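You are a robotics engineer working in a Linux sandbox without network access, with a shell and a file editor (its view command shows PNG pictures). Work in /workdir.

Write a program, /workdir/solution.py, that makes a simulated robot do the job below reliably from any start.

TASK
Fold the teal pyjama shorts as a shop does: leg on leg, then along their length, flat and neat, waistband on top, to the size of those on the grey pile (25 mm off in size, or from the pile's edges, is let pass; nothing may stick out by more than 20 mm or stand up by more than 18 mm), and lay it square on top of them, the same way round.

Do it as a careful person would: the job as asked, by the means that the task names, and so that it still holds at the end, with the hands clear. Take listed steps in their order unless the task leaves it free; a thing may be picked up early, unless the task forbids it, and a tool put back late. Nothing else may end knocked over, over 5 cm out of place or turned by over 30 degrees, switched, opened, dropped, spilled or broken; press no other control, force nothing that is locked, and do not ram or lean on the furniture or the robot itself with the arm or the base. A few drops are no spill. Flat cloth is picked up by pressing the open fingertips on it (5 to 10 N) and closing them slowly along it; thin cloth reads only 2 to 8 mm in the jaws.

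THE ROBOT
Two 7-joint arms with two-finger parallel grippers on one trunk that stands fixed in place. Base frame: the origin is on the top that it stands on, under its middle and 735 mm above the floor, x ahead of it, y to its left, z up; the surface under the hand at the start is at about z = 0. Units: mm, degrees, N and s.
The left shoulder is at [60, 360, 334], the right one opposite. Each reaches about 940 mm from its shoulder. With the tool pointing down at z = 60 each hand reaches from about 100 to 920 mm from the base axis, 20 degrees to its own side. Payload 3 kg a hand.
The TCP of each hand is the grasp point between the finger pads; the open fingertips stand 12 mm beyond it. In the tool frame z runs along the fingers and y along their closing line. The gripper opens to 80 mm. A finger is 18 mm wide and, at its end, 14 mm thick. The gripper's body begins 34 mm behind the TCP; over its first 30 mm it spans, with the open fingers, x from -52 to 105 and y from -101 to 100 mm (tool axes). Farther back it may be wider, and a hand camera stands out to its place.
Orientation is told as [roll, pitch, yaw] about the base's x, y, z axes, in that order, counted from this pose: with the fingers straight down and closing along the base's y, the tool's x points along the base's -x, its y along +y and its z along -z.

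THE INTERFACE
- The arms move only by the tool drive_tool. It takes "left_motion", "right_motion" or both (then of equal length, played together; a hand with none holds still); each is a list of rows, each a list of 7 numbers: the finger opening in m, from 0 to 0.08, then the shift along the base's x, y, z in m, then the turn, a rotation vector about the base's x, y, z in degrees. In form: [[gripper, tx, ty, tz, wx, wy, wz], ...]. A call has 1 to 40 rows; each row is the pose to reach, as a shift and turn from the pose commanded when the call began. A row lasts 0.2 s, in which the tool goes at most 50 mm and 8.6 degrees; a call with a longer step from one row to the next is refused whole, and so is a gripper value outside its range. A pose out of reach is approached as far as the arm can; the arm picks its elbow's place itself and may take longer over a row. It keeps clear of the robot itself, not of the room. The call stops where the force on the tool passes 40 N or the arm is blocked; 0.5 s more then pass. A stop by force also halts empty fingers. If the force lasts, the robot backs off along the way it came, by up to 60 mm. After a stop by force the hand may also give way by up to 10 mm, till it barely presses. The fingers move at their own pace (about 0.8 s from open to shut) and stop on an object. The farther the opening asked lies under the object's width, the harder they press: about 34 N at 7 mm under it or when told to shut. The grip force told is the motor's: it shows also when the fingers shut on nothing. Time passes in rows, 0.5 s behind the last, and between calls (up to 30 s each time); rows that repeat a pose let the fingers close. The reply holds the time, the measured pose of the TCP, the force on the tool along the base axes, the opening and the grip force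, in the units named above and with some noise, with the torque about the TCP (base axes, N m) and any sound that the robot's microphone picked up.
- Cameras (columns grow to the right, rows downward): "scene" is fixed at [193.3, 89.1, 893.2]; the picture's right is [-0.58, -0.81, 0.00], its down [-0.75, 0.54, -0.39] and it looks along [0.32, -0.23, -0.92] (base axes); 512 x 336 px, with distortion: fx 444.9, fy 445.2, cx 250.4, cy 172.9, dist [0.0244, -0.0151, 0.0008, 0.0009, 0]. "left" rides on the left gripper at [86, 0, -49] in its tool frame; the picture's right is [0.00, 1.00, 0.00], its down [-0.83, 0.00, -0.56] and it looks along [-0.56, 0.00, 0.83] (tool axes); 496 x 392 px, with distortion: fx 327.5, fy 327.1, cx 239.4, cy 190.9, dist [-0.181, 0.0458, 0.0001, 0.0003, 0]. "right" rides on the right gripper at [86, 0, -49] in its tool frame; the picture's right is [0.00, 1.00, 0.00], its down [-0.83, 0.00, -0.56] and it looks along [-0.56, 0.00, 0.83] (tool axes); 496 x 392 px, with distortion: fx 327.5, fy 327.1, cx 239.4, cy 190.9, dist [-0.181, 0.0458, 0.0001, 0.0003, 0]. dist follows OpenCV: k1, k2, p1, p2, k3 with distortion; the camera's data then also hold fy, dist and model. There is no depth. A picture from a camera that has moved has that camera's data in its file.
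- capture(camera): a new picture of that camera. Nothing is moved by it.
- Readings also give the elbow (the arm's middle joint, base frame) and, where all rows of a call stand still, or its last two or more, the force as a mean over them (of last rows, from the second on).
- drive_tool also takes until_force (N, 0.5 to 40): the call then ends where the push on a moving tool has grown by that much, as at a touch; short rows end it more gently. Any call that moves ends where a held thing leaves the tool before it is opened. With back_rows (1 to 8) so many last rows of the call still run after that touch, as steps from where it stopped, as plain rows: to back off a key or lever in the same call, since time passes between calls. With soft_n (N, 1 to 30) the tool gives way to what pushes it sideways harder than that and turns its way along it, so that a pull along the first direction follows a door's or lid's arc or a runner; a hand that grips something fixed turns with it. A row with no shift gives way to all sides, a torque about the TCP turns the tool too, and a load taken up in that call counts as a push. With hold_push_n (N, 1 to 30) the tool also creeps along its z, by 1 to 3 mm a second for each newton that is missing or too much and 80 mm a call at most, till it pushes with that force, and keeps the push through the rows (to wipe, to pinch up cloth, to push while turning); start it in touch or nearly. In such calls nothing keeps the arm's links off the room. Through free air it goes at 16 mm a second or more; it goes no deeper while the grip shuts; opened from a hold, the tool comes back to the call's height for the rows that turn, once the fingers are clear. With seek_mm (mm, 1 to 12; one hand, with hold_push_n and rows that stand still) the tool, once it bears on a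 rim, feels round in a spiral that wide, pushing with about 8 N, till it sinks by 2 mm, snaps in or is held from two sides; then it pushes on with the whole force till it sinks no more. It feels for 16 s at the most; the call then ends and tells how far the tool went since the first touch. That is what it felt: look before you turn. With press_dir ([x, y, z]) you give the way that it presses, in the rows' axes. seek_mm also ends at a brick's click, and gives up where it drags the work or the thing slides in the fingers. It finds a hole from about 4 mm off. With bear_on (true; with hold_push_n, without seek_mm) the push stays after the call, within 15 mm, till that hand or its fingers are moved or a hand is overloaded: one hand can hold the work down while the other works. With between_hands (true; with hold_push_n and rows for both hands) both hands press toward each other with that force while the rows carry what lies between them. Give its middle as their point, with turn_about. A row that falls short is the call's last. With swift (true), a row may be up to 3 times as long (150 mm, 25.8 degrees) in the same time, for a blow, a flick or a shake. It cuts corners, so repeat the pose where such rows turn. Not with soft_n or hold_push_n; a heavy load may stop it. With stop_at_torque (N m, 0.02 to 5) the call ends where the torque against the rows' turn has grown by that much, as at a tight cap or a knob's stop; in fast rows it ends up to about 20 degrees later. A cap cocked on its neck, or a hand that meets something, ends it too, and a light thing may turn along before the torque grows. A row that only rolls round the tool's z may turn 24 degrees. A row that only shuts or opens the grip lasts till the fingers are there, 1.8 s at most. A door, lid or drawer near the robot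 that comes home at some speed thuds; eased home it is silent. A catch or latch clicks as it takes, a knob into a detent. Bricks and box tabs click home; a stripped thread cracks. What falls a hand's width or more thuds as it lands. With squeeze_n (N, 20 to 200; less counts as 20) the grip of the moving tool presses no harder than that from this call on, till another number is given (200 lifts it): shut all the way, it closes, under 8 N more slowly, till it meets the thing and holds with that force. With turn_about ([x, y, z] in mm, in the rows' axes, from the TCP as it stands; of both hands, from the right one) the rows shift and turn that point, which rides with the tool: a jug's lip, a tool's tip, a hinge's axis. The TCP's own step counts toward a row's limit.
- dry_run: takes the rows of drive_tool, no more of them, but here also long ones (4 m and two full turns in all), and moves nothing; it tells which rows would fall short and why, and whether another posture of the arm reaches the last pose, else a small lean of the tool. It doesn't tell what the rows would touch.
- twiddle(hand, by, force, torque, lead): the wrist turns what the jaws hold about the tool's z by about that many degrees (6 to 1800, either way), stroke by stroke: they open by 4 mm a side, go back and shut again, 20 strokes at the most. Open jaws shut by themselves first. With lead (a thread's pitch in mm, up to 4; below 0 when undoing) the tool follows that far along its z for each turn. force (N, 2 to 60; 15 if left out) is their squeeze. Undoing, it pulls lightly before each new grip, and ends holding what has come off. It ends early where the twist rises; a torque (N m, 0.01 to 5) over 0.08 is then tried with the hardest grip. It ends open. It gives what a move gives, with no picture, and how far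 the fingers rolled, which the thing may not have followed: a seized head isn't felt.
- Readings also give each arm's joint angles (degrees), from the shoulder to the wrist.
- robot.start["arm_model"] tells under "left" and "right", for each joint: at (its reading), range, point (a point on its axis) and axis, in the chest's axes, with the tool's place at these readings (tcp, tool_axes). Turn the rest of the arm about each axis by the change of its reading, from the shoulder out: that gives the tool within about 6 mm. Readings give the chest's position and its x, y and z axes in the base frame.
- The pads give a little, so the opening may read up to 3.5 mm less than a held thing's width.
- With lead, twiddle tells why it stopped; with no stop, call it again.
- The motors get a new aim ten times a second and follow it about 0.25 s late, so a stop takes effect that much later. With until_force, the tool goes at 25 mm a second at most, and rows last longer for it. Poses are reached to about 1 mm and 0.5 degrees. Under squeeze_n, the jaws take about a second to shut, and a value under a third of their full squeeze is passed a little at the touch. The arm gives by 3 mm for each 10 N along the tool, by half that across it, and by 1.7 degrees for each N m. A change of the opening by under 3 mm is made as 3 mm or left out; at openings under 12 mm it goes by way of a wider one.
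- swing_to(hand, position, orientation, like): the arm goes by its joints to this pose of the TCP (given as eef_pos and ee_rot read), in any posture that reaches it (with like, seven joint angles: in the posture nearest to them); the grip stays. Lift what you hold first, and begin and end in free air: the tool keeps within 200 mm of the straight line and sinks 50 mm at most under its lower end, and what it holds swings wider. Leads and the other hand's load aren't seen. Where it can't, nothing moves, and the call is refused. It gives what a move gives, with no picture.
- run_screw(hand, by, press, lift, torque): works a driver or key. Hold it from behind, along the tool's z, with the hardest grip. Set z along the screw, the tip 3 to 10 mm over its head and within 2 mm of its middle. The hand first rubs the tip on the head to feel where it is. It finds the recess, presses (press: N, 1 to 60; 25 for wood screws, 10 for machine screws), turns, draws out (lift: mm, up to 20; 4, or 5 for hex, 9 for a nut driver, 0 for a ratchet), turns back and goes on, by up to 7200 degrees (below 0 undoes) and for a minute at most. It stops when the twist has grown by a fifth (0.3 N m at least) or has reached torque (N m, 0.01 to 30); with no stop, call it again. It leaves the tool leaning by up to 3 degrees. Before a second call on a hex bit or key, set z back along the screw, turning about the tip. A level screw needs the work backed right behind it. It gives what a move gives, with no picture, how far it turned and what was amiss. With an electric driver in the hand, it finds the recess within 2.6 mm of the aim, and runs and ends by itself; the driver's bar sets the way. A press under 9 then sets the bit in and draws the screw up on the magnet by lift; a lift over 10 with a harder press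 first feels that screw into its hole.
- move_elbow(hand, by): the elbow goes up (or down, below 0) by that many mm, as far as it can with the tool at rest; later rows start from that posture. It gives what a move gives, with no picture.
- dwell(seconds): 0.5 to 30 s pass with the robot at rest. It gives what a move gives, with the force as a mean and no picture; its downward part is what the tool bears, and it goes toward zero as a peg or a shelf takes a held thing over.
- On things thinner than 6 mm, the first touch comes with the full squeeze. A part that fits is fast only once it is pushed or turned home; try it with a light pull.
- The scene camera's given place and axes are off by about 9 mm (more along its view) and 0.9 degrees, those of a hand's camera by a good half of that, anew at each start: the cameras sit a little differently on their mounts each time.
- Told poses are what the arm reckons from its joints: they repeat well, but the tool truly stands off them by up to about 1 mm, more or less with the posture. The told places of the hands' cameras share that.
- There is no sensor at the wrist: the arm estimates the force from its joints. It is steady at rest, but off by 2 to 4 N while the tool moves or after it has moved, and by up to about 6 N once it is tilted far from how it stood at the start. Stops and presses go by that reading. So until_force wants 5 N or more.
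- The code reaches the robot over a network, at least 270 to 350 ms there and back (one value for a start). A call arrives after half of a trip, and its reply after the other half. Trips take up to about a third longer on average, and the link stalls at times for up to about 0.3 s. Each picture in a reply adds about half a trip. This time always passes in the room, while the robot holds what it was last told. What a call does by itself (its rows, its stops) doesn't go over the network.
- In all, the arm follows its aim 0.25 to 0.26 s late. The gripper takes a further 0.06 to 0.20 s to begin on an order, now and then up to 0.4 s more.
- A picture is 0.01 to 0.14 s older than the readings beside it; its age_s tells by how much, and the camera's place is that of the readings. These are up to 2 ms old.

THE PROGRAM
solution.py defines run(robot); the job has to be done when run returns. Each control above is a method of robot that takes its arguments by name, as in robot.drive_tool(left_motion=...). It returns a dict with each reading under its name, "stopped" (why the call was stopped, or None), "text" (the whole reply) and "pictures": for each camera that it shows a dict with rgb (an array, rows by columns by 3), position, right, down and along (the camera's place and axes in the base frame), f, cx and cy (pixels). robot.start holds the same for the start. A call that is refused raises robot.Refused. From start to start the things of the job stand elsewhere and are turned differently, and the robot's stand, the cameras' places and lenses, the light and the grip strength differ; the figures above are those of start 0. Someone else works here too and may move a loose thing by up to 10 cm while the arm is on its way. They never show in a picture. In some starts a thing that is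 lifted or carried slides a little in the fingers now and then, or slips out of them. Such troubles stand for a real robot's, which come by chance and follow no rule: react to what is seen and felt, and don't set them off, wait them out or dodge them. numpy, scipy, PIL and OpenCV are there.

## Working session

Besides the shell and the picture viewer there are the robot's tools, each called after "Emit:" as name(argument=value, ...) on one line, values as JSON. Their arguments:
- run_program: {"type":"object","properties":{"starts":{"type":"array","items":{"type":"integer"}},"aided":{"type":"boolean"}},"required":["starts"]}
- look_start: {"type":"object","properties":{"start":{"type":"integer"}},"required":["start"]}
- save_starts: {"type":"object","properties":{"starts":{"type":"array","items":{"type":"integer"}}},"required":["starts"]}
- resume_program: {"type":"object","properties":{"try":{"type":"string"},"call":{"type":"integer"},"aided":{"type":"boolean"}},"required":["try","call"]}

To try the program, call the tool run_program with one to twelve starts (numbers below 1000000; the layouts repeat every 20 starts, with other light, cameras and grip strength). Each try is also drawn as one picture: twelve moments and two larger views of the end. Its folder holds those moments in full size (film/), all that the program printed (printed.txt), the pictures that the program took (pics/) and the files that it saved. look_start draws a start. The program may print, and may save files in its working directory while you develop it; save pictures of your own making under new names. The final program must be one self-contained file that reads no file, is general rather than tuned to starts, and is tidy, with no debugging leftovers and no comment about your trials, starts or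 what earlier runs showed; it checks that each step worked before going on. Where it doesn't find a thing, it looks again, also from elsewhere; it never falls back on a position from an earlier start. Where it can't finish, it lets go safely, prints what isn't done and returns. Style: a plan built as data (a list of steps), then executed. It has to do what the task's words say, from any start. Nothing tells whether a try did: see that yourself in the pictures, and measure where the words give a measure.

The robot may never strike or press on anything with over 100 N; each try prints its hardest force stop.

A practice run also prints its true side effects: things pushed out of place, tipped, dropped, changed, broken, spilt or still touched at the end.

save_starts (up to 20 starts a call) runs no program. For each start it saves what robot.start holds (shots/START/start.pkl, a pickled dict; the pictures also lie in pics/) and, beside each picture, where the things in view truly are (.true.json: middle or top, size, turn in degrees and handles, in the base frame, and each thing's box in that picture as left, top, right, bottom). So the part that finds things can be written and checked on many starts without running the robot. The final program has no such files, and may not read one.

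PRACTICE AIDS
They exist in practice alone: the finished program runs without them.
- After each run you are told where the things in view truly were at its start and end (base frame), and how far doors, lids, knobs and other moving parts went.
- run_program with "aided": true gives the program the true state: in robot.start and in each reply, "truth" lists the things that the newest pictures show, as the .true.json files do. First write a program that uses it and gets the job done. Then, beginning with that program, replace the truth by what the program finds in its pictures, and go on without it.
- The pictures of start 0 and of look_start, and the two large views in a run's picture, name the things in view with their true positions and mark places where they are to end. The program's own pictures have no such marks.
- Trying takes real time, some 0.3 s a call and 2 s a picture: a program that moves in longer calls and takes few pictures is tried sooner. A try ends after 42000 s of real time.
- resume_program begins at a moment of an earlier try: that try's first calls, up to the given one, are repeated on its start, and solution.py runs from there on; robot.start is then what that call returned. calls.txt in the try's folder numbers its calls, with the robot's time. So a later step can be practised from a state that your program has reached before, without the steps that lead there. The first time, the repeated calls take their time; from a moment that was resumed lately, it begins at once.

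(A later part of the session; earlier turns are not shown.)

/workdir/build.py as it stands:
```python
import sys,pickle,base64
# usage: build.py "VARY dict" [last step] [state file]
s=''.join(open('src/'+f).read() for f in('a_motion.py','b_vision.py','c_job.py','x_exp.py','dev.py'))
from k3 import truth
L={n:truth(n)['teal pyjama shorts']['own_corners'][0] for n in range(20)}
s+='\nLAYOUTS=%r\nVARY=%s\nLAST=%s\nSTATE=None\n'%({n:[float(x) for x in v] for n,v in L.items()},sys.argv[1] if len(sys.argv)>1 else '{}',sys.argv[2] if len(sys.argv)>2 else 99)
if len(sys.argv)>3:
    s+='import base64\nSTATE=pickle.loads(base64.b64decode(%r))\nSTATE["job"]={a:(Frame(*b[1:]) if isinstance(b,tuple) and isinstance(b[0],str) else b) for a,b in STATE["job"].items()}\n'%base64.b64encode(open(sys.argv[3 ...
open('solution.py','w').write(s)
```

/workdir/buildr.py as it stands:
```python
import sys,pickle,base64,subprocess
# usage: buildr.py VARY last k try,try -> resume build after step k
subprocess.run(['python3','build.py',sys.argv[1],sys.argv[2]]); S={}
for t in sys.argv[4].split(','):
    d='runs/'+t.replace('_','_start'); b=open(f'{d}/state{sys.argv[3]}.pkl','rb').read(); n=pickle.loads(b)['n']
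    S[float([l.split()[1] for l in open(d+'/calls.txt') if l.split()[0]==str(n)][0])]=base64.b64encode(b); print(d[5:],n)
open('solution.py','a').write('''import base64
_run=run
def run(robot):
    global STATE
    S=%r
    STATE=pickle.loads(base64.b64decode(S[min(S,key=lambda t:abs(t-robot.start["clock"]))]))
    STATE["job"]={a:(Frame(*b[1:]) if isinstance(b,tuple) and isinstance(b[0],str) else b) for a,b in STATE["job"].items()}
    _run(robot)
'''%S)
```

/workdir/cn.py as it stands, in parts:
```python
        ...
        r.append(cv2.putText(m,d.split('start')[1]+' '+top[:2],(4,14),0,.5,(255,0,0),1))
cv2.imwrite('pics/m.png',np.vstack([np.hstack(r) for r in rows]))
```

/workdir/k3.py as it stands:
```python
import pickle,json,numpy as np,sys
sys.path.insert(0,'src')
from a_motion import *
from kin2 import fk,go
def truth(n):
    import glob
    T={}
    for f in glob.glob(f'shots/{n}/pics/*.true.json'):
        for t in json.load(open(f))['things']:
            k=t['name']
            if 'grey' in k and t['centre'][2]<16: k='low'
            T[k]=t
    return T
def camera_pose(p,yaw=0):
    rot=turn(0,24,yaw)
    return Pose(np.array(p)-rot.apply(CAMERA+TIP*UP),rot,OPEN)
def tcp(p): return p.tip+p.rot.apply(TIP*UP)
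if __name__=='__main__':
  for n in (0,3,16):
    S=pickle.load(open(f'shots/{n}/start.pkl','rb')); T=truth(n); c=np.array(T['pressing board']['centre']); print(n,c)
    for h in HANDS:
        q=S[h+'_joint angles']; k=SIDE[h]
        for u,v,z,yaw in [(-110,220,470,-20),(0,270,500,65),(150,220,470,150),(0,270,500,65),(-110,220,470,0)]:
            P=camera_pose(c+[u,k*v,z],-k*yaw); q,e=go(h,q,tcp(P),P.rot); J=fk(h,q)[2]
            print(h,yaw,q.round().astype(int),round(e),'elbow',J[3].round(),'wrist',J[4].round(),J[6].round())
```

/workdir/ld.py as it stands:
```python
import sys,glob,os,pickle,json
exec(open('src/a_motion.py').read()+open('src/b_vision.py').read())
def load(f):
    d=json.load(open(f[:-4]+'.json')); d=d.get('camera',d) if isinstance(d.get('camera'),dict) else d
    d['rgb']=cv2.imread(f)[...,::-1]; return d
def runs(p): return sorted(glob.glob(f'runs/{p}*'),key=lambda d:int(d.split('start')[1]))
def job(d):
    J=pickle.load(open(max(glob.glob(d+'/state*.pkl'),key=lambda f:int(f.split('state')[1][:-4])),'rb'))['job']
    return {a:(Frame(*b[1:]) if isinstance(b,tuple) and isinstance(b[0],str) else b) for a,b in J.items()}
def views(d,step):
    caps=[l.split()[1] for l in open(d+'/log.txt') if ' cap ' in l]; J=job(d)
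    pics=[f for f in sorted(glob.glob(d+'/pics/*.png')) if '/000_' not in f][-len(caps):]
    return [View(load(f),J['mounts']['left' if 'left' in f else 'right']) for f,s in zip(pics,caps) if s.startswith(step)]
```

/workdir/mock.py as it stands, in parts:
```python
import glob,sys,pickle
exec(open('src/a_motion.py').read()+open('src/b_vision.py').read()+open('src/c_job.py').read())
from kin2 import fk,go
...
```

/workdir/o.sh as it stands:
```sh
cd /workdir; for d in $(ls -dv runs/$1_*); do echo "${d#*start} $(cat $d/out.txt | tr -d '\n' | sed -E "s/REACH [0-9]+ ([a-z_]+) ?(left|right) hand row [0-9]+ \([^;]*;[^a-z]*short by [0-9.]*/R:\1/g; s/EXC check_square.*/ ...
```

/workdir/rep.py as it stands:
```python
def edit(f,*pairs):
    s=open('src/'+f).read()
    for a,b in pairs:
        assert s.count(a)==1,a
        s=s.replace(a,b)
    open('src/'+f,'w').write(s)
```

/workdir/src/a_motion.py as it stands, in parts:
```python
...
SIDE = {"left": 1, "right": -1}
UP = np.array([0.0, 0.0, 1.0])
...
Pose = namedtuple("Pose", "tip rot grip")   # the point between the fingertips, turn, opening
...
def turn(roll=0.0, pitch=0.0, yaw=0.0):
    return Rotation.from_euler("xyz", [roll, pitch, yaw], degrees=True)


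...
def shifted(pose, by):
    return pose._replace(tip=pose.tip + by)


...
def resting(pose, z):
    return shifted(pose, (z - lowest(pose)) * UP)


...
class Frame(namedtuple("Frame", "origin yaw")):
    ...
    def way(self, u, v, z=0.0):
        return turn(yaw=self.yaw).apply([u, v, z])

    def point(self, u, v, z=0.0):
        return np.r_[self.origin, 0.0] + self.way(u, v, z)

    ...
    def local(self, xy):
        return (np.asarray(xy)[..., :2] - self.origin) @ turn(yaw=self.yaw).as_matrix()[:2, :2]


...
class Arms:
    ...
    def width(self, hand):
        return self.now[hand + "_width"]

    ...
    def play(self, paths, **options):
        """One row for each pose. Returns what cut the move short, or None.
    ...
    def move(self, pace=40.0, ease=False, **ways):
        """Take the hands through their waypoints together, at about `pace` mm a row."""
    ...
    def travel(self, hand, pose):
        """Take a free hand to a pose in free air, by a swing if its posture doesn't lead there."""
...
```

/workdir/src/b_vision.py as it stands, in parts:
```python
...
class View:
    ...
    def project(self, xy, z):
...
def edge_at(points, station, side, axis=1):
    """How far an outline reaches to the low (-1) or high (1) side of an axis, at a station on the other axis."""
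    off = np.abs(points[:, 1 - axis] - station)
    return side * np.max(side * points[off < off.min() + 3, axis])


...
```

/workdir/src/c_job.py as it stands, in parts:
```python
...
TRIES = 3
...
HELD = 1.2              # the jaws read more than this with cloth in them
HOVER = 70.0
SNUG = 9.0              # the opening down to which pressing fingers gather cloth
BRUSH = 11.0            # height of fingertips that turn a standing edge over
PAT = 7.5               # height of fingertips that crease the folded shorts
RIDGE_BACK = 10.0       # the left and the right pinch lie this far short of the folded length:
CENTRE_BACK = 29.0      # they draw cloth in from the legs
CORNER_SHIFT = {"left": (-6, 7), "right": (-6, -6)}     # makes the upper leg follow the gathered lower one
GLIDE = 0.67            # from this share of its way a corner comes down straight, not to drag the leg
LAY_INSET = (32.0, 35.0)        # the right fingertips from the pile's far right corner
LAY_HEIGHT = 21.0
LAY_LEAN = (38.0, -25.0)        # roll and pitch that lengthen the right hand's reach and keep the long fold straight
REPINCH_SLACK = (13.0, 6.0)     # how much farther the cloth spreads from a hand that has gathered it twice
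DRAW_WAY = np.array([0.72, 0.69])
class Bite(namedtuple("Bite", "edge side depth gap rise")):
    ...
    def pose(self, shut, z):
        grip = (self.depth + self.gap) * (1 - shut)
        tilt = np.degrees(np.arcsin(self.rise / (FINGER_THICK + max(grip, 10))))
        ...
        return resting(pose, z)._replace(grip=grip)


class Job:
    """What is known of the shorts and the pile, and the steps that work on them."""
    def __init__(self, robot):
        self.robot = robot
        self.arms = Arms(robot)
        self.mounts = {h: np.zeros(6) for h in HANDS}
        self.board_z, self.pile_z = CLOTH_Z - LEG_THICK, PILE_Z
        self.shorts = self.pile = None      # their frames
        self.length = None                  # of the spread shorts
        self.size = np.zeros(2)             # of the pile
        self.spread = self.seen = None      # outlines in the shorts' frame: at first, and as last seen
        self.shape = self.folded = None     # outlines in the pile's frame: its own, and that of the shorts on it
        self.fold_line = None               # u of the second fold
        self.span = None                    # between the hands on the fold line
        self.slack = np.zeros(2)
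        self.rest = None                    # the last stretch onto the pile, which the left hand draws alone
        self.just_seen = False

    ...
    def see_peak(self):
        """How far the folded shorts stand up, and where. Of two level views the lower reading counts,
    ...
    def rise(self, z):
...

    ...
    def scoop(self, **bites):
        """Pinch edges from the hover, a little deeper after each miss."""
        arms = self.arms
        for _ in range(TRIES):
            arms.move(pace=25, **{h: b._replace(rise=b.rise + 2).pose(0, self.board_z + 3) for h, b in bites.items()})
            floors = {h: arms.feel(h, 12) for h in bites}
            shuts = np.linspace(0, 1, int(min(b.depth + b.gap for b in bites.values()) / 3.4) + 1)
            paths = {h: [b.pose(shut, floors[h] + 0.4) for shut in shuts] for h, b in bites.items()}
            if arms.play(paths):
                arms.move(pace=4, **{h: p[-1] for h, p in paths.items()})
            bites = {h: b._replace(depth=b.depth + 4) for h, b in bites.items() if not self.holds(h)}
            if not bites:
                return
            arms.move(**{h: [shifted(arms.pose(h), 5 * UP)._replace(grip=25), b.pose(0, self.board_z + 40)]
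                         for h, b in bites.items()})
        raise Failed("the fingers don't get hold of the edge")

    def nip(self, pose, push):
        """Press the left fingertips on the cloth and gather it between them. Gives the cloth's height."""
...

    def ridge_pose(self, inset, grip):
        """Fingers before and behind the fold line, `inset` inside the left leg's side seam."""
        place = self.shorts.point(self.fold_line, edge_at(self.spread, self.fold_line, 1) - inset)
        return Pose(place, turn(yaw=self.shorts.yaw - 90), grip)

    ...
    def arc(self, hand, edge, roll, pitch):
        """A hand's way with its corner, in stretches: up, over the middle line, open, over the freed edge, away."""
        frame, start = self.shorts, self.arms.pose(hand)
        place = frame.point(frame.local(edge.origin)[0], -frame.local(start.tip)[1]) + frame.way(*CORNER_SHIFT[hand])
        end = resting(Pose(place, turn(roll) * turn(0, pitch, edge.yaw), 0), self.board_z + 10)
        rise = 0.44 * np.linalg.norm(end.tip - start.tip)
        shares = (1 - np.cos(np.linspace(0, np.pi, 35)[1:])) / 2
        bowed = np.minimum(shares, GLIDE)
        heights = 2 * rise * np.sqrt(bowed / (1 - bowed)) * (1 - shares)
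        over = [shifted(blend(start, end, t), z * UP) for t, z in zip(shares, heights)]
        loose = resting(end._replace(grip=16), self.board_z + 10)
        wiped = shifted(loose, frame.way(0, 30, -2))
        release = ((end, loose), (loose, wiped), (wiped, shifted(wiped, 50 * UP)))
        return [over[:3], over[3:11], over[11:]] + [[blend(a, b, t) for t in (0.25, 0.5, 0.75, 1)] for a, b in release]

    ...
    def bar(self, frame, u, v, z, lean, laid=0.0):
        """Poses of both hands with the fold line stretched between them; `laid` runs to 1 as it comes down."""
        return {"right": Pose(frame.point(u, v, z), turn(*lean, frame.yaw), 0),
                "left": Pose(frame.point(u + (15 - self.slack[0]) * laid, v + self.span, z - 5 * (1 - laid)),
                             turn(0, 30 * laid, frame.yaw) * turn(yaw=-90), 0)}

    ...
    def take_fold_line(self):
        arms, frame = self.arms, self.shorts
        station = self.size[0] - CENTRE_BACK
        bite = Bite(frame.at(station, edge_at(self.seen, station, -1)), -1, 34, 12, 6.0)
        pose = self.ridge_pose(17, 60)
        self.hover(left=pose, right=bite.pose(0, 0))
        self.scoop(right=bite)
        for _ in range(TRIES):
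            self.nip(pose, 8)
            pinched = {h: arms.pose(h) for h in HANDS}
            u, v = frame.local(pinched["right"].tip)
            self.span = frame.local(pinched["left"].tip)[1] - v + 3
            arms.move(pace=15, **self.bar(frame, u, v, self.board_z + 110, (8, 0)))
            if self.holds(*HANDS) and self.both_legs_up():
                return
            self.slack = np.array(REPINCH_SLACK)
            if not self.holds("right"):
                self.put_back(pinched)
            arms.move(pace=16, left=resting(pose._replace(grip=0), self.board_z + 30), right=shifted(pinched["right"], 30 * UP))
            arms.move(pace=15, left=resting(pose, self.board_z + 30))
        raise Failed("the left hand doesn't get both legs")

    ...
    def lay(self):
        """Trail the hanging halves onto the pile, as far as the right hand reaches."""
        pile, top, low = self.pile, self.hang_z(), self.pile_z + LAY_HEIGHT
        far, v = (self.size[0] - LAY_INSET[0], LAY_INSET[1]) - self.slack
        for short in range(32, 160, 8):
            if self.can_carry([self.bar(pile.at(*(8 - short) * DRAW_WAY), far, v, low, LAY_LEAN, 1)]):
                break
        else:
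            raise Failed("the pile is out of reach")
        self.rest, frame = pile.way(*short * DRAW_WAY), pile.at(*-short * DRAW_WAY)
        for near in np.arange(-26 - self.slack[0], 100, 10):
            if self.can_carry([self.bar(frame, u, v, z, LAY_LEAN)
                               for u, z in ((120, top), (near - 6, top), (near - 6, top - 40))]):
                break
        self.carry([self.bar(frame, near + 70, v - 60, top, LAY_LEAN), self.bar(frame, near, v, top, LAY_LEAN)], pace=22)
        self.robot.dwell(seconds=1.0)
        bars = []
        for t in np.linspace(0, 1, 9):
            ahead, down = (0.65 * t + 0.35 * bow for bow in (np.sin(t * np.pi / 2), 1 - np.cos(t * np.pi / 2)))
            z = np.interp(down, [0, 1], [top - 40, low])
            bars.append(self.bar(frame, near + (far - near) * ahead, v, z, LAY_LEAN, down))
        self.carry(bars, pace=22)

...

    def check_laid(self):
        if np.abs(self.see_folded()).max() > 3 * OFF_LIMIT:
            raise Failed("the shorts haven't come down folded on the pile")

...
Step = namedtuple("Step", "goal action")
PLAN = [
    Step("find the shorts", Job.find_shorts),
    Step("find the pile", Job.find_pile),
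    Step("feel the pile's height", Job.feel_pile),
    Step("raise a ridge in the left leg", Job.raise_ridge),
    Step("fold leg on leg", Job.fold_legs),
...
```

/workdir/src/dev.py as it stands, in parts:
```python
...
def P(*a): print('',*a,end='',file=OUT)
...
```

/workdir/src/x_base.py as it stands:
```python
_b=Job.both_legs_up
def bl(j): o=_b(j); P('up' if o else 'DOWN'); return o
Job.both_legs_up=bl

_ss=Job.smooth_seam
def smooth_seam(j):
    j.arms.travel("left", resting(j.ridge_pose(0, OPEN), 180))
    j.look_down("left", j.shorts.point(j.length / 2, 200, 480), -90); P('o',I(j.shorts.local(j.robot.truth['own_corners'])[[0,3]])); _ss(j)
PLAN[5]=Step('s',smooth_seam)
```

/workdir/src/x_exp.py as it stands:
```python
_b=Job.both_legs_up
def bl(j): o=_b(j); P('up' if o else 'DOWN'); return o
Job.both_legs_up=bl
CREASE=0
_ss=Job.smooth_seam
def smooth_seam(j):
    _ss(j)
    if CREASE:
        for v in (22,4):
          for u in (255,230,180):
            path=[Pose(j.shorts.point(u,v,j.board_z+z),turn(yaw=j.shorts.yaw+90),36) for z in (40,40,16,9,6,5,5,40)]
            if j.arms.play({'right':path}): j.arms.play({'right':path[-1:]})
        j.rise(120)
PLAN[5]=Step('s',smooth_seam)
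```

```bash
cd /workdir && bash o.sh 055 | sed "s/, 'LAY_INSET': (30, 35)//"; cat > rg.py <<'E'
exec(open('ld.py').read())
rows=[[],[],[]]
for d in sum((runs(p) for p in sys.argv[1].split(',')),[]):
    J=job(d); F=J['shorts']; vs=[v for v in views(d,'take') if np.allclose(v.mount,J['mounts']['left'])]
    sc=1.1; U,V=np.meshgrid(np.arange(335,190,-1/sc),np.arange(320,215,-1/sc),indexing='ij'); v=vs[0]
    m=cv2.remap(v.rgb[...,::-1].copy(),v.project(F.origin+U[...,None]*F.way(1,0)[:2]+V[...,None]*F.way(0,1)[:2],16).astype('f4'),None,cv2.INTER_CUBIC)
    m=np.clip(m*130/np.median(m[...,1]),0,255).astype('u1')
    y=int((335-J['fold_line'])*sc); cv2.line(m,(0,y),(12,y),(0,0,255))
    rows[0].append(cv2.putText(m,d.split('start')[1],(4,14),0,.5,(255,0,0),1))
    rows[1].append(cv2.resize(np.clip(np.rot90(vs[1].rgb[30:300,90:400,::-1])*1.3,0,255).astype('u1'),(m.shape[1],135),interpolation=cv2.INTER_AREA))
cv2.imwrite('pics/m.png',np.vstack([np.hstack(r) for r in rows[:2]]))
E
python3 rg.py 055,049_start95
```

```text
63 {'CENTRE_BACK': 24} R:fold_legs  467,317 454,325 15,207 -2,189 a0.48   STOP 92 take_fold_line 4 (right hand): the force on the tool sc 3.5 nip 6.0 up take 99 5.8 3.5 D32 peak 55 u255/56 c 103,318 78,316 0,196 7,200 n 7,3
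68 {'CREASE': 1}  467,302 452,322 3,202 -3,188 a0.48  sc 10.8 nip 11.0 DOWN nip 9.2 up take 111 8.6 10.3 D32 peak 58 u236/58 c 154,296 53,316 -24,188 -21,187 n -20,-7 
69  REACH 53 fold_legs left hand row 4 (row 4: joint 4 at its end (1 is at the shoulder); short  469,318 448,323 13,204 -3,191 a0.48  sc 4.3 nip 6.2 up take 93 5.7 3.8 D40 peak 56 u264/58 c 98,296 77,304 5,195 7,195 n 7,-0
76 {'CREASE': 1}  474,302 454,323 14,206 -2,190 a0.48  hv13 sc 7.2 nip 10.0 up take 112 6.8 6.8 D32 peak 59 u260/61 c 97,290 87,319 7,199 7,186 n 9,-0
82 {'CREASE': 1} REACH 56 fold_legs left hand row 4 (row 4: joint 1, 4, 7 at its end (1 is at the shoulder);  REACH 58 fold_legs left hand row 1 (row 1: joint 1, 4, 7 at its end (1 is at the shoulder);  461,308 453,323 14,206 -3,182 a0.48  sc 7.9 nip 6.6 up take 104 6.3 7.6 D48 peak 62 u263/62 peak 61 u262/61 peak 61 u262/61 c 99,2
84   471,307 451,322 3,203 -3,186 a0.48  sc 11.4 nip 5.3 up take 96 5.1 11.4 D32 peak 53 u249/53 c 94,296 71,314 -6,199 5,202 n 0,6
85 {'CENTRE_BACK': 24}  470,312 453,328 14,206 -1,188 a0.48  sc 8.2 nip 6.5 up take 94 5.8 4.1 D48 peak 62 u261/63 peak 62 u264/64 peak 62 u264/65 c 85,284 76,311 6,198 17,209 n 9,11
86 {'CENTRE_BACK': 24}  468,321 449,323 13,206 -4,191 a0.48  sc 8.6 nip 9.0 up take 95 8.6 8.6 D32 peak 54 u263/55 c 80,306 72,310 10,201 13,197 n 15,3
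87  REACH 55 fold_legs left hand row 4 (row 4: joint 4 at its end (1 is at the shoulder); short  468,309 444,317 12,206 -3,189 a0.48  hv12 sc 12.0 nip 7.2 up take 96 6.9 11.7 D32 peak 61 u258/64 peak 61 u258/64 c 99,294 98,322 6,203 10,200 n 4,5
93 {'CREASE': 1}  468,315 449,324 14,208 -4,190 a0.48  sc 7.6 nip 5.3 up take 106 5.1 4.4 D32 peak 51 u249/54 c 100,318 76,313 7,204 7,201 n 5,7
97 {'CENTRE_BACK': 24}  463,317 451,321 14,207 -7,188 a0.48  sc 6.3 nip 7.0 up take 93 6.8 3.8 D40 peak 53 u255/52 c 97,293 76,307 7,198 7,197 n 7,2
99  R:fold_legs  473,302 453,324 15,206 -1,184 a0.49  sc 4.1 nip 4.6 up take 94 4.3 3.8 D32 peak 61 u261/60 c 81,284 72,311 7,208 14,204 n 4,12
```

View /workdir/pics/m.png

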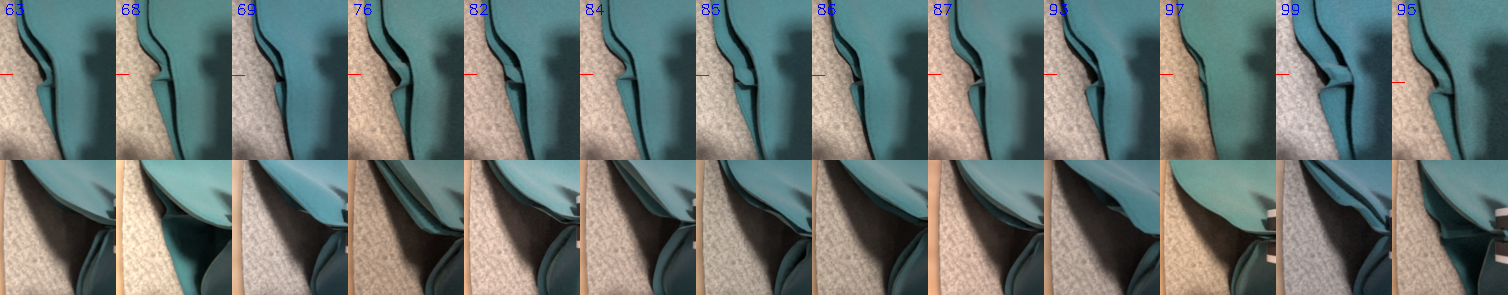

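```bash
cd /workdir && cp src/c_job.py src/c_job_055.py && python3 - <<'E'
from rep import edit
edit('c_job.py',('''            arms.move(pace=16, left=resting(pose._replace(grip=0), self.board_z + 30), right=shifted(pinched["right"], 30 * UP))
            arms.move(pace=15, left=resting(pose, self.board_z + 30))
''','''            arms.move(pace=16, left=shifted(pinched["left"], 7 * UP), right=shifted(pinched["right"], 30 * UP))
'''),
('''        for _ in range(TRIES):
            self.nip(pose, 8)
''','''        for grip, push in ((pose.grip, 8), (34, 10), (50, 10)):
            arms.move(pace=8, left=arms.pose("left")._replace(grip=grip))
            self.nip(pose._replace(grip=grip), push)
'''),('REPINCH_SLACK = (13.0, 6.0)','REPINCH_SLACK = (4.0, 2.0)'))
E
python3 buildr.py "{15:dict(CENTRE_BACK=33)}" 12 7 055_68,049_95
```

```text
055_start68 88
049_start95 86
```

Emit:
resume_program(try="055_start68", call=88, aided=true)

```text
start 68: the program ran to its end; ended at 251 s after 40 calls; force stops 1, the hardest at 40 N; side effects: none; picture: runs/056_start68/film.png
truly, at the start (base frame, mm): teal pyjama shorts middle [431.0, -106.0, 10.0], its own corners (two of the hem, then the upper outer ends) [[663.0, -428.0, 13.0], [676.0, 206.0, 13.0], [194.0, 97.0, 14.0], [187.0, -296.0, 18.0]], the middle of its top edge [190.0, -102.0, 9.0], 100% lying open; pressing board middle [430.0, -106.0, 4.0], turned 89.0 degrees; folded grey shorts middle [518.0, 451.0, 24.0], turned 89.0 degrees
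truly, at the end (base frame, mm): teal pyjama shorts middle [527.0, 435.0, 42.0], its own corners (two of the hem, then the upper outer ends) [[552.0, 597.0, 33.0], [455.0, 617.0, 24.0], [367.0, 490.0, 30.0], [381.0, 491.0, 49.0]], the middle of its top edge [370.0, 300.0, 48.0], 34% lying open; pressing board middle [430.0, -106.0, 4.0], turned 89.0 degrees
```

Emit:
resume_program(try="049_start95", call=86, aided=true)

```text
start 95: the program ran to its end; ended at 225 s after 31 calls; force stops 0; side effects: none; picture: runs/057_start95/film.png
truly, at the start (base frame, mm): teal pyjama shorts middle [424.0, -37.0, 10.0], its own corners (two of the hem, then the upper outer ends) [[662.0, -354.0, 13.0], [662.0, 280.0, 13.0], [182.0, 161.0, 14.0], [183.0, -232.0, 18.0]], the middle of its top edge [182.0, -37.0, 9.0], 100% lying open; pressing board middle [422.0, -37.0, 4.0], turned 90.0 degrees; folded grey shorts middle [483.0, 513.0, 24.0], turned 94.0 degrees; folded grey shorts middle [490.0, 513.0, 8.0], turned 92.0 degrees
truly, at the end (base frame, mm): teal pyjama shorts middle [498.0, 489.0, 42.0], its own corners (two of the hem, then the upper outer ends) [[418.0, 634.0, 34.0], [405.0, 647.0, 41.0], [337.0, 532.0, 34.0], [347.0, 536.0, 45.0]], the middle of its top edge [358.0, 346.0, 50.0], 31% lying open; pressing board middle [422.0, -37.0, 4.0], turned 90.0 degrees
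```

```bash
cd /workdir && bash o.sh 056; bash o.sh 057; grep take runs/056_start68/log.txt | cut -c1-110 | sed 's/take_fold_line drive_tool//; s/stopped in.*//' | tail -14
```

```text
68   STOP 9 take_fold_line 13 (right hand): the force on the too sc 10.7 nip 11.2 DOWN nip 11.4 up take 25 8.9 8.8 D32
95 {'CENTRE_BACK': 33} sc 4.0 nip 6.1 up take 16 5.0 3.8 D32
12  t 187.1  | l 464 161 28.5 r -0 -0 -91 f 2 -1 1 w 59.4 e 275 | r 439 -74 24.1 r 14
13  t 189.6 
14  t 196.3  | l 464 160 23.8 r 0 -0 -92 f 3 -0 8 w 12.5 e 273 | r 439 -74 24.5 r 15 
15  t 198.1  | l 464 159 23.7 r 0 -0 -91 f 3 1 9 w 11.2 e 273 | r 439 -74 24.5 r 15 0
16  t 200.4  | l 443 163 121.3 r 0 0 -91 f 2 -1 1 w 11.0 e 312 | r 439 -73 128.8 r 8 
17 take_fold_line cap left 583,218,22 652,203,15 207,87,11 227,86,27 top 133.0
18  t 203.2  | l 465 159 31.8 r -0 -0 -91 f 2 -1 4 w 11.0 e 278 | r 439 -74 54.4 r 15
19  t 205.6  | l 465 159 31.2 r -0 -0 -91 f 2 -1 2 w 33.8 e 278 | r 439 -74 54.5 r 15
20  t 206.7  | l 463 161 28.4 r 0 0 -91 f 2 -2 3 w 34.0 e 276 | r 439 -74 54.5 r 15 -
21  t 209.0 
22  t 212.9  | l 463 159 26.4 r -0 0 -92 f -2 -0 11 w 13.0 e 276 | r 439 -74 54.5 r 1
23  t 214.4  | l 463 159 26.7 r 0 -0 -92 f -2 1 12 w 11.4 e 276 | r 439 -74 54.5 r 15
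24  t 216.6  | l 444 163 120.3 r 0 0 -91 f 1 -1 0 w 8.9 e 312 | r 439 -72 128.9 r 8 0
25 take_fold_line cap left 511,219,18 595,228,9 212,87,12 232,86,26 top 136.0
```

```bash
cd /workdir; python3 - <<'E'
exec(open('ld.py').read())
for d in runs('055')+runs('056')+runs('049_start95'):
    F=job(d)['shorts']; o=[]
    for l in open(d+'/log.txt'):
        if 'take_fold_line cap left' in l:
            c=F.local(np.array([[float(x) for x in p.split(',')] for p in l.split()[4:8]])); o.append(' '.join('%.0f'%x for x in c[[0,1,3,2],0]))
    L=[l for l in open(d+'/log.txt') if 'take_fold_line drive' in l]; i=[k for k,l in enumerate(L) if '(left hand): the force on the tool changed' in l][0]
    z=[re.search(r'\| l \S+ \S+ (\S+) .*?f \S+ \S+ (\S+) w (\S+)',l).groups() for l in L[i:i+4]]
    print(d[5:].replace('start',''),' | '.join(o),' '.join('/'.join(g) for g in z))
vs=views('runs/056_start68','take')[2:]+views('runs/056_start68','check_laid')
cv2.imwrite('pics/m.png',np.hstack([np.clip(v.rgb[:320,:,::-1]*1.2,0,255).astype('u1') for v in vs]))
E
```

```text
055_63 467 454 -2 15 | 383 404 43 39 24.8/3/58.8 24.8/9/10.2 25.1/8/6.0 121.0/-1/5.8
055_68 467 452 -3 3 | 386 456 28 9 | 309 394 36 16 24.8/4/59.2 23.8/8/12.5 23.8/8/11.0 121.5/0/10.9
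055_69 469 448 -3 13 | 379 390 41 38 24.8/3/59.9 24.0/8/10.3 23.9/8/6.2 121.5/-2/5.7
055_76 474 454 -2 14 | 383 381 40 36 24.4/3/59.8 24.8/9/12.0 25.9/12/10.0 119.4/-0/6.8
055_82 461 453 -3 14 | 374 390 43 40 24.4/3/58.7 24.0/4/12.2 24.3/2/6.6 122.3/1/6.3
055_84 471 451 -3 3 | 384 393 39 24 24.8/3/58.7 24.4/11/12.3 24.3/11/5.3 120.5/-2/5.1
055_85 470 453 -1 14 | 394 397 54 44 24.8/2/58.5 25.0/4/9.9 25.1/4/6.5 123.4/-1/5.8
055_86 468 449 -4 13 | 398 397 36 37 24.8/4/58.7 24.0/7/11.9 24.0/7/9.0 122.3/-2/8.6
055_87 468 444 -3 12 | 379 372 40 36 24.6/3/58.8 24.3/8/11.1 24.3/8/7.2 120.7/-1/6.9
055_93 468 449 -4 14 | 378 393 39 39 24.5/2/59.1 23.8/8/9.9 23.8/9/5.3 119.9/-3/5.1
055_97 463 451 -7 14 | 382 400 45 43 24.8/2/58.9 23.7/8/11.0 23.6/7/7.0 121.3/-4/6.8
055_99 473 453 -1 15 | 394 394 49 39 23.9/4/58.6 23.5/7/8.7 23.5/8/4.6 121.6/1/4.3
056_68 467 452 -3 3 | 385 455 32 12 | 313 397 37 17 24.7/4/59.2 23.8/8/12.5 23.7/9/11.2 121.3/1/11.0
049_95 462 445 -6 7 | 397 433 25 18 | 303 358 58 43 25.0/1/58.9 24.9/2/28.5 24.3/8/10.9 24.3/8/10.0
```

View /workdir/pics/m.png

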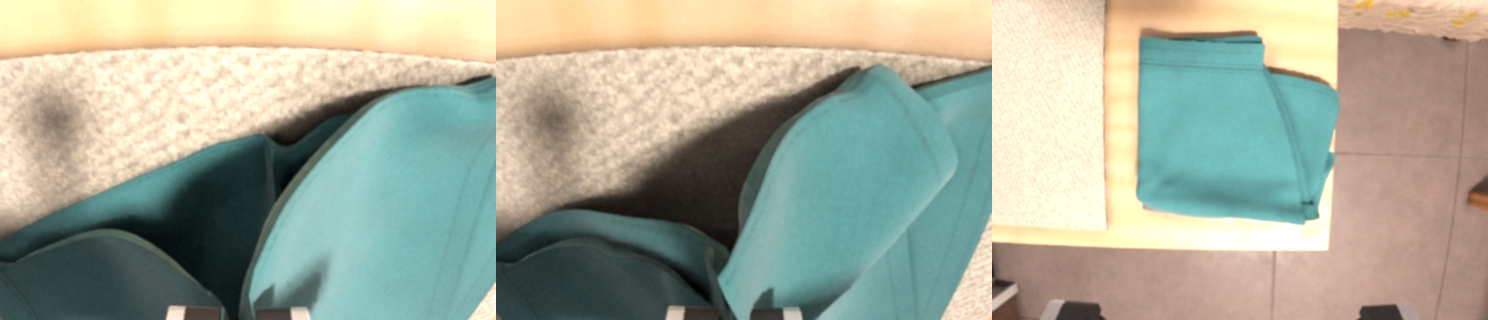

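```bash
cd /workdir && cp src/x_exp.py src/x_base.py && cat >> src/x_exp.py <<'E'
_n=Job.nip
def nip(j,pose,push):
    o=_n(j,pose,push); a=j.arms
    for g,dz in ((18,0),(24,1),(30,0)):
        print(a.width('left'),a.now['left_contact_force'][2],end='; ')
        if a.width('left')<9.2: break
        p=shifted(a.pose('left'),dz*UP)
        a.play({'left':[p._replace(grip=g),p._replace(grip=0),p._replace(grip=0)]})
    return o
Job.nip=nip
E
python3 buildr.py "{}" 8 7 055_68
```

```text
055_start68 88
```

Emit:
resume_program(try="055_start68", call=88, aided=true)

```text
start 68: the program ran to its end; ended at 227 s after 28 calls; force stops 0; side effects: pyjama shorts is still touched; picture: runs/058_start68/film.png
truly, at the start (base frame, mm): teal pyjama shorts middle [431.0, -106.0, 10.0], its own corners (two of the hem, then the upper outer ends) [[663.0, -428.0, 13.0], [676.0, 206.0, 13.0], [194.0, 97.0, 14.0], [187.0, -296.0, 18.0]], the middle of its top edge [190.0, -102.0, 9.0], 100% lying open; pressing board middle [430.0, -106.0, 4.0], turned 89.0 degrees; folded grey shorts middle [518.0, 451.0, 24.0], turned 89.0 degrees
truly, at the end (base frame, mm): teal pyjama shorts middle [418.0, 44.0, 47.0], its own corners (two of the hem, then the upper outer ends) [[515.0, 216.0, 14.0], [602.0, 223.0, 9.0], [215.0, 85.0, 12.0], [229.0, 84.0, 29.0]], the middle of its top edge [231.0, -107.0, 16.0], 41% lying open; pressing board middle [430.0, -106.0, 4.0], turned 89.0 degrees; folded grey shorts middle [526.0, 450.0, 8.0], turned 86.0 degrees; folded grey shorts middle [518.0, 451.0, 24.0], turned 89.0 degrees
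11.2 8.4; 11.0 2.6; 11.0 6.2; 13.9 11.6; 8.8 3.0;
```

```bash
cd /workdir && bash o.sh 058; grep 'cap left' runs/058_start68/log.txt | cut -c1-110
```

```text
68  sc 3.8 nip 11.0 DOWN nip 8.8 up take 28 8.6 3.0
5 take_fold_line cap left 664,190,26 650,211,13 198,100,11 192,87,24 top 33.0
19 take_fold_line cap left 584,223,22 652,203,15 208,86,11 221,85,28 top 131.0
28 take_fold_line cap left 515,216,14 602,223,9 215,85,12 229,84,29 top 135.0
```

```bash
cd /workdir && cp src/x_base.py src/x_exp.py && cat >> src/x_exp.py <<'E'
_n=Job.nip
def nip(j,pose,push):
    o=_n(j,pose,push); a=j.arms
    for g in (32,32):
        p=a.pose('left'); print(a.width('left'),end=' ')
        a.move(pace=6,left=shifted(p,14*UP)); print(a.width('left'),end='; ')
        if a.width('left')<9.6: break
        a.move(pace=6,left=[shifted(p,6*UP),shifted(p,6*UP)._replace(grip=g)])
        _n(j,pose._replace(grip=g),11)
    return o
Job.nip=nip
E
python3 buildr.py "{}" 8 7 055_68
```

```text
055_start68 88
```

Emit:
resume_program(try="055_start68", call=88, aided=true)

```text
start 68: the program ran to its end; ended at 229 s after 28 calls; force stops 0; side effects: pyjama shorts is still touched; picture: runs/059_start68/film.png
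truly, at the start (base frame, mm): teal pyjama shorts middle [431.0, -106.0, 10.0], its own corners (two of the hem, then the upper outer ends) [[663.0, -428.0, 13.0], [676.0, 206.0, 13.0], [194.0, 97.0, 14.0], [187.0, -296.0, 18.0]], the middle of its top edge [190.0, -102.0, 9.0], 100% lying open; pressing board middle [430.0, -106.0, 4.0], turned 89.0 degrees; folded grey shorts middle [518.0, 451.0, 24.0], turned 89.0 degrees
truly, at the end (base frame, mm): teal pyjama shorts middle [424.0, 43.0, 44.0], its own corners (two of the hem, then the upper outer ends) [[592.0, 215.0, 36.0], [593.0, 226.0, 10.0], [215.0, 90.0, 12.0], [229.0, 90.0, 30.0]], the middle of its top edge [223.0, -101.0, 19.0], 41% lying open; pressing board middle [430.0, -106.0, 4.0], turned 89.0 degrees; folded grey shorts middle [526.0, 450.0, 8.0], turned 86.0 degrees; folded grey shorts middle [518.0, 451.0, 24.0], turned 89.0 degrees
11.2 10.9; 10.2 9.8;
```

```bash
cd /workdir && bash o.sh 059; grep 'cap left' runs/059_start68/log.txt | cut -c1-110
```

```text
68  sc 3.8 nip 5.0 up take 28 4.7 3.0
5 take_fold_line cap left 664,190,26 650,211,13 198,100,11 192,87,24 top 33.0
28 take_fold_line cap left 592,215,36 593,226,10 215,90,12 229,90,30 top 132.0
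```

```bash
cd /workdir && python3 - <<'E'
from rep import edit
edit('c_job.py',
('''        for grip, push in ((pose.grip, 8), (34, 10), (50, 10)):
            arms.move(pace=8, left=arms.pose("left")._replace(grip=grip))
            self.nip(pose._replace(grip=grip), push)
''','''        for _ in range(TRIES):
            self.nip_legs(pose)
'''),
('''            self.slack = np.array(REPINCH_SLACK)
''',''),
('''            arms.move(pace=16, left=shifted(pinched["left"], 7 * UP), right=shifted(pinched["right"], 30 * UP))
''','''            pose = resting(pose._replace(grip=NARROW), self.board_z + 12)
            arms.move(pace=16, left=pose._replace(grip=0), right=shifted(pinched["right"], 30 * UP))
            arms.move(pace=8, left=pose)
'''),
('''    def ridge_pose(self''','''    def nip_legs(self, pose):
        """A lump that holds the jaws apart would let the lower leg slip out, so it is gathered anew."""
        arms = self.arms
        self.nip(pose, 8)
        for _ in range(TRIES):
            low = shifted(arms.pose("left"), 6 * UP)
            arms.move(pace=6, left=shifted(low, 8 * UP))
            if arms.width("left") < LUMP:
                return
            arms.move(pace=6, left=[low, low._replace(grip=NARROW)])
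            self.nip(pose._replace(grip=NARROW), 10)

    def ridge_pose(self'''),
('''REPINCH_SLACK = (4.0, 2.0)     # how much farther the cloth spreads from a hand that has gathered it twice
''',''),
('''        self.slack = np.zeros(2)
''',''),
('u + (15 - self.slack[0]) * laid','u + 14 * laid'),
('far, v = (self.size[0] - LAY_INSET[0], LAY_INSET[1]) - self.slack','far, v = self.size[0] - LAY_INSET[0], LAY_INSET[1]'),
('np.arange(-26 - self.slack[0], 100, 10)','range(-26, 100, 10)'),
('HOVER = 70.0\n','LUMP = 9.6              # and more than this when it has bunched up\nNARROW = 32.0           # an opening that gathers little more cloth\n'),
('BRUSH = 11.0 ','HOVER = 70.0\nBRUSH = 11.0 '),
('{"left": (-6, 7), "right": (-6, -6)}','{"left": (-7, 9), "right": (-6, 4)}'),
('CENTRE_BACK = 29.0','CENTRE_BACK = 27.0'),('LAY_INSET = (32.0, 35.0)','LAY_INSET = (33.0, 35.0)'),
('(wiped, shifted(wiped, 50 * UP))','(wiped, shifted(wiped, frame.way(15 * SIDE[hand], 0, 50)))'),
)
E
cat > src/x_exp.py <<'E'
_b=Job.both_legs_up
def bl(j): o=_b(j); P('up' if o else 'DOWN'); return o
Job.both_legs_up=bl
def check_flat(j):
    j.rise(200); h,spots=j.see_peak()
    if j.robot.truth['top_z']<57: return
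    f=j.folded; far=edge_at(f,35,1,axis=0); side=edge_at(f,far-70,-1)
    for z in (20,15):
        ps=[Pose(j.pile.point(far-12,side+v,j.pile_z+zz),turn(yaw=j.pile.yaw-90),0) for v,zz in ((45,60),(45,z),(-18,z),(-18,60))]
        j.arms.travel('left',ps[0]); j.arms.move(pace=10,left=ps); j.rise(200); j.see_peak()
PLAN[14]=Step('f',check_flat)
E
python3 build.py && python3 mock.py "[3]" | tail -3
```

```text
pat_edges       | l err 0 ey 686 lim j2 0 j6 83
check_flat      | l err 0 ey 643 lim j2 10 j6 89 | r err 0 ey 290 lim j2 42 j6 15
check_square    | l err 0 ey 658 lim j2 14 j6 97
```

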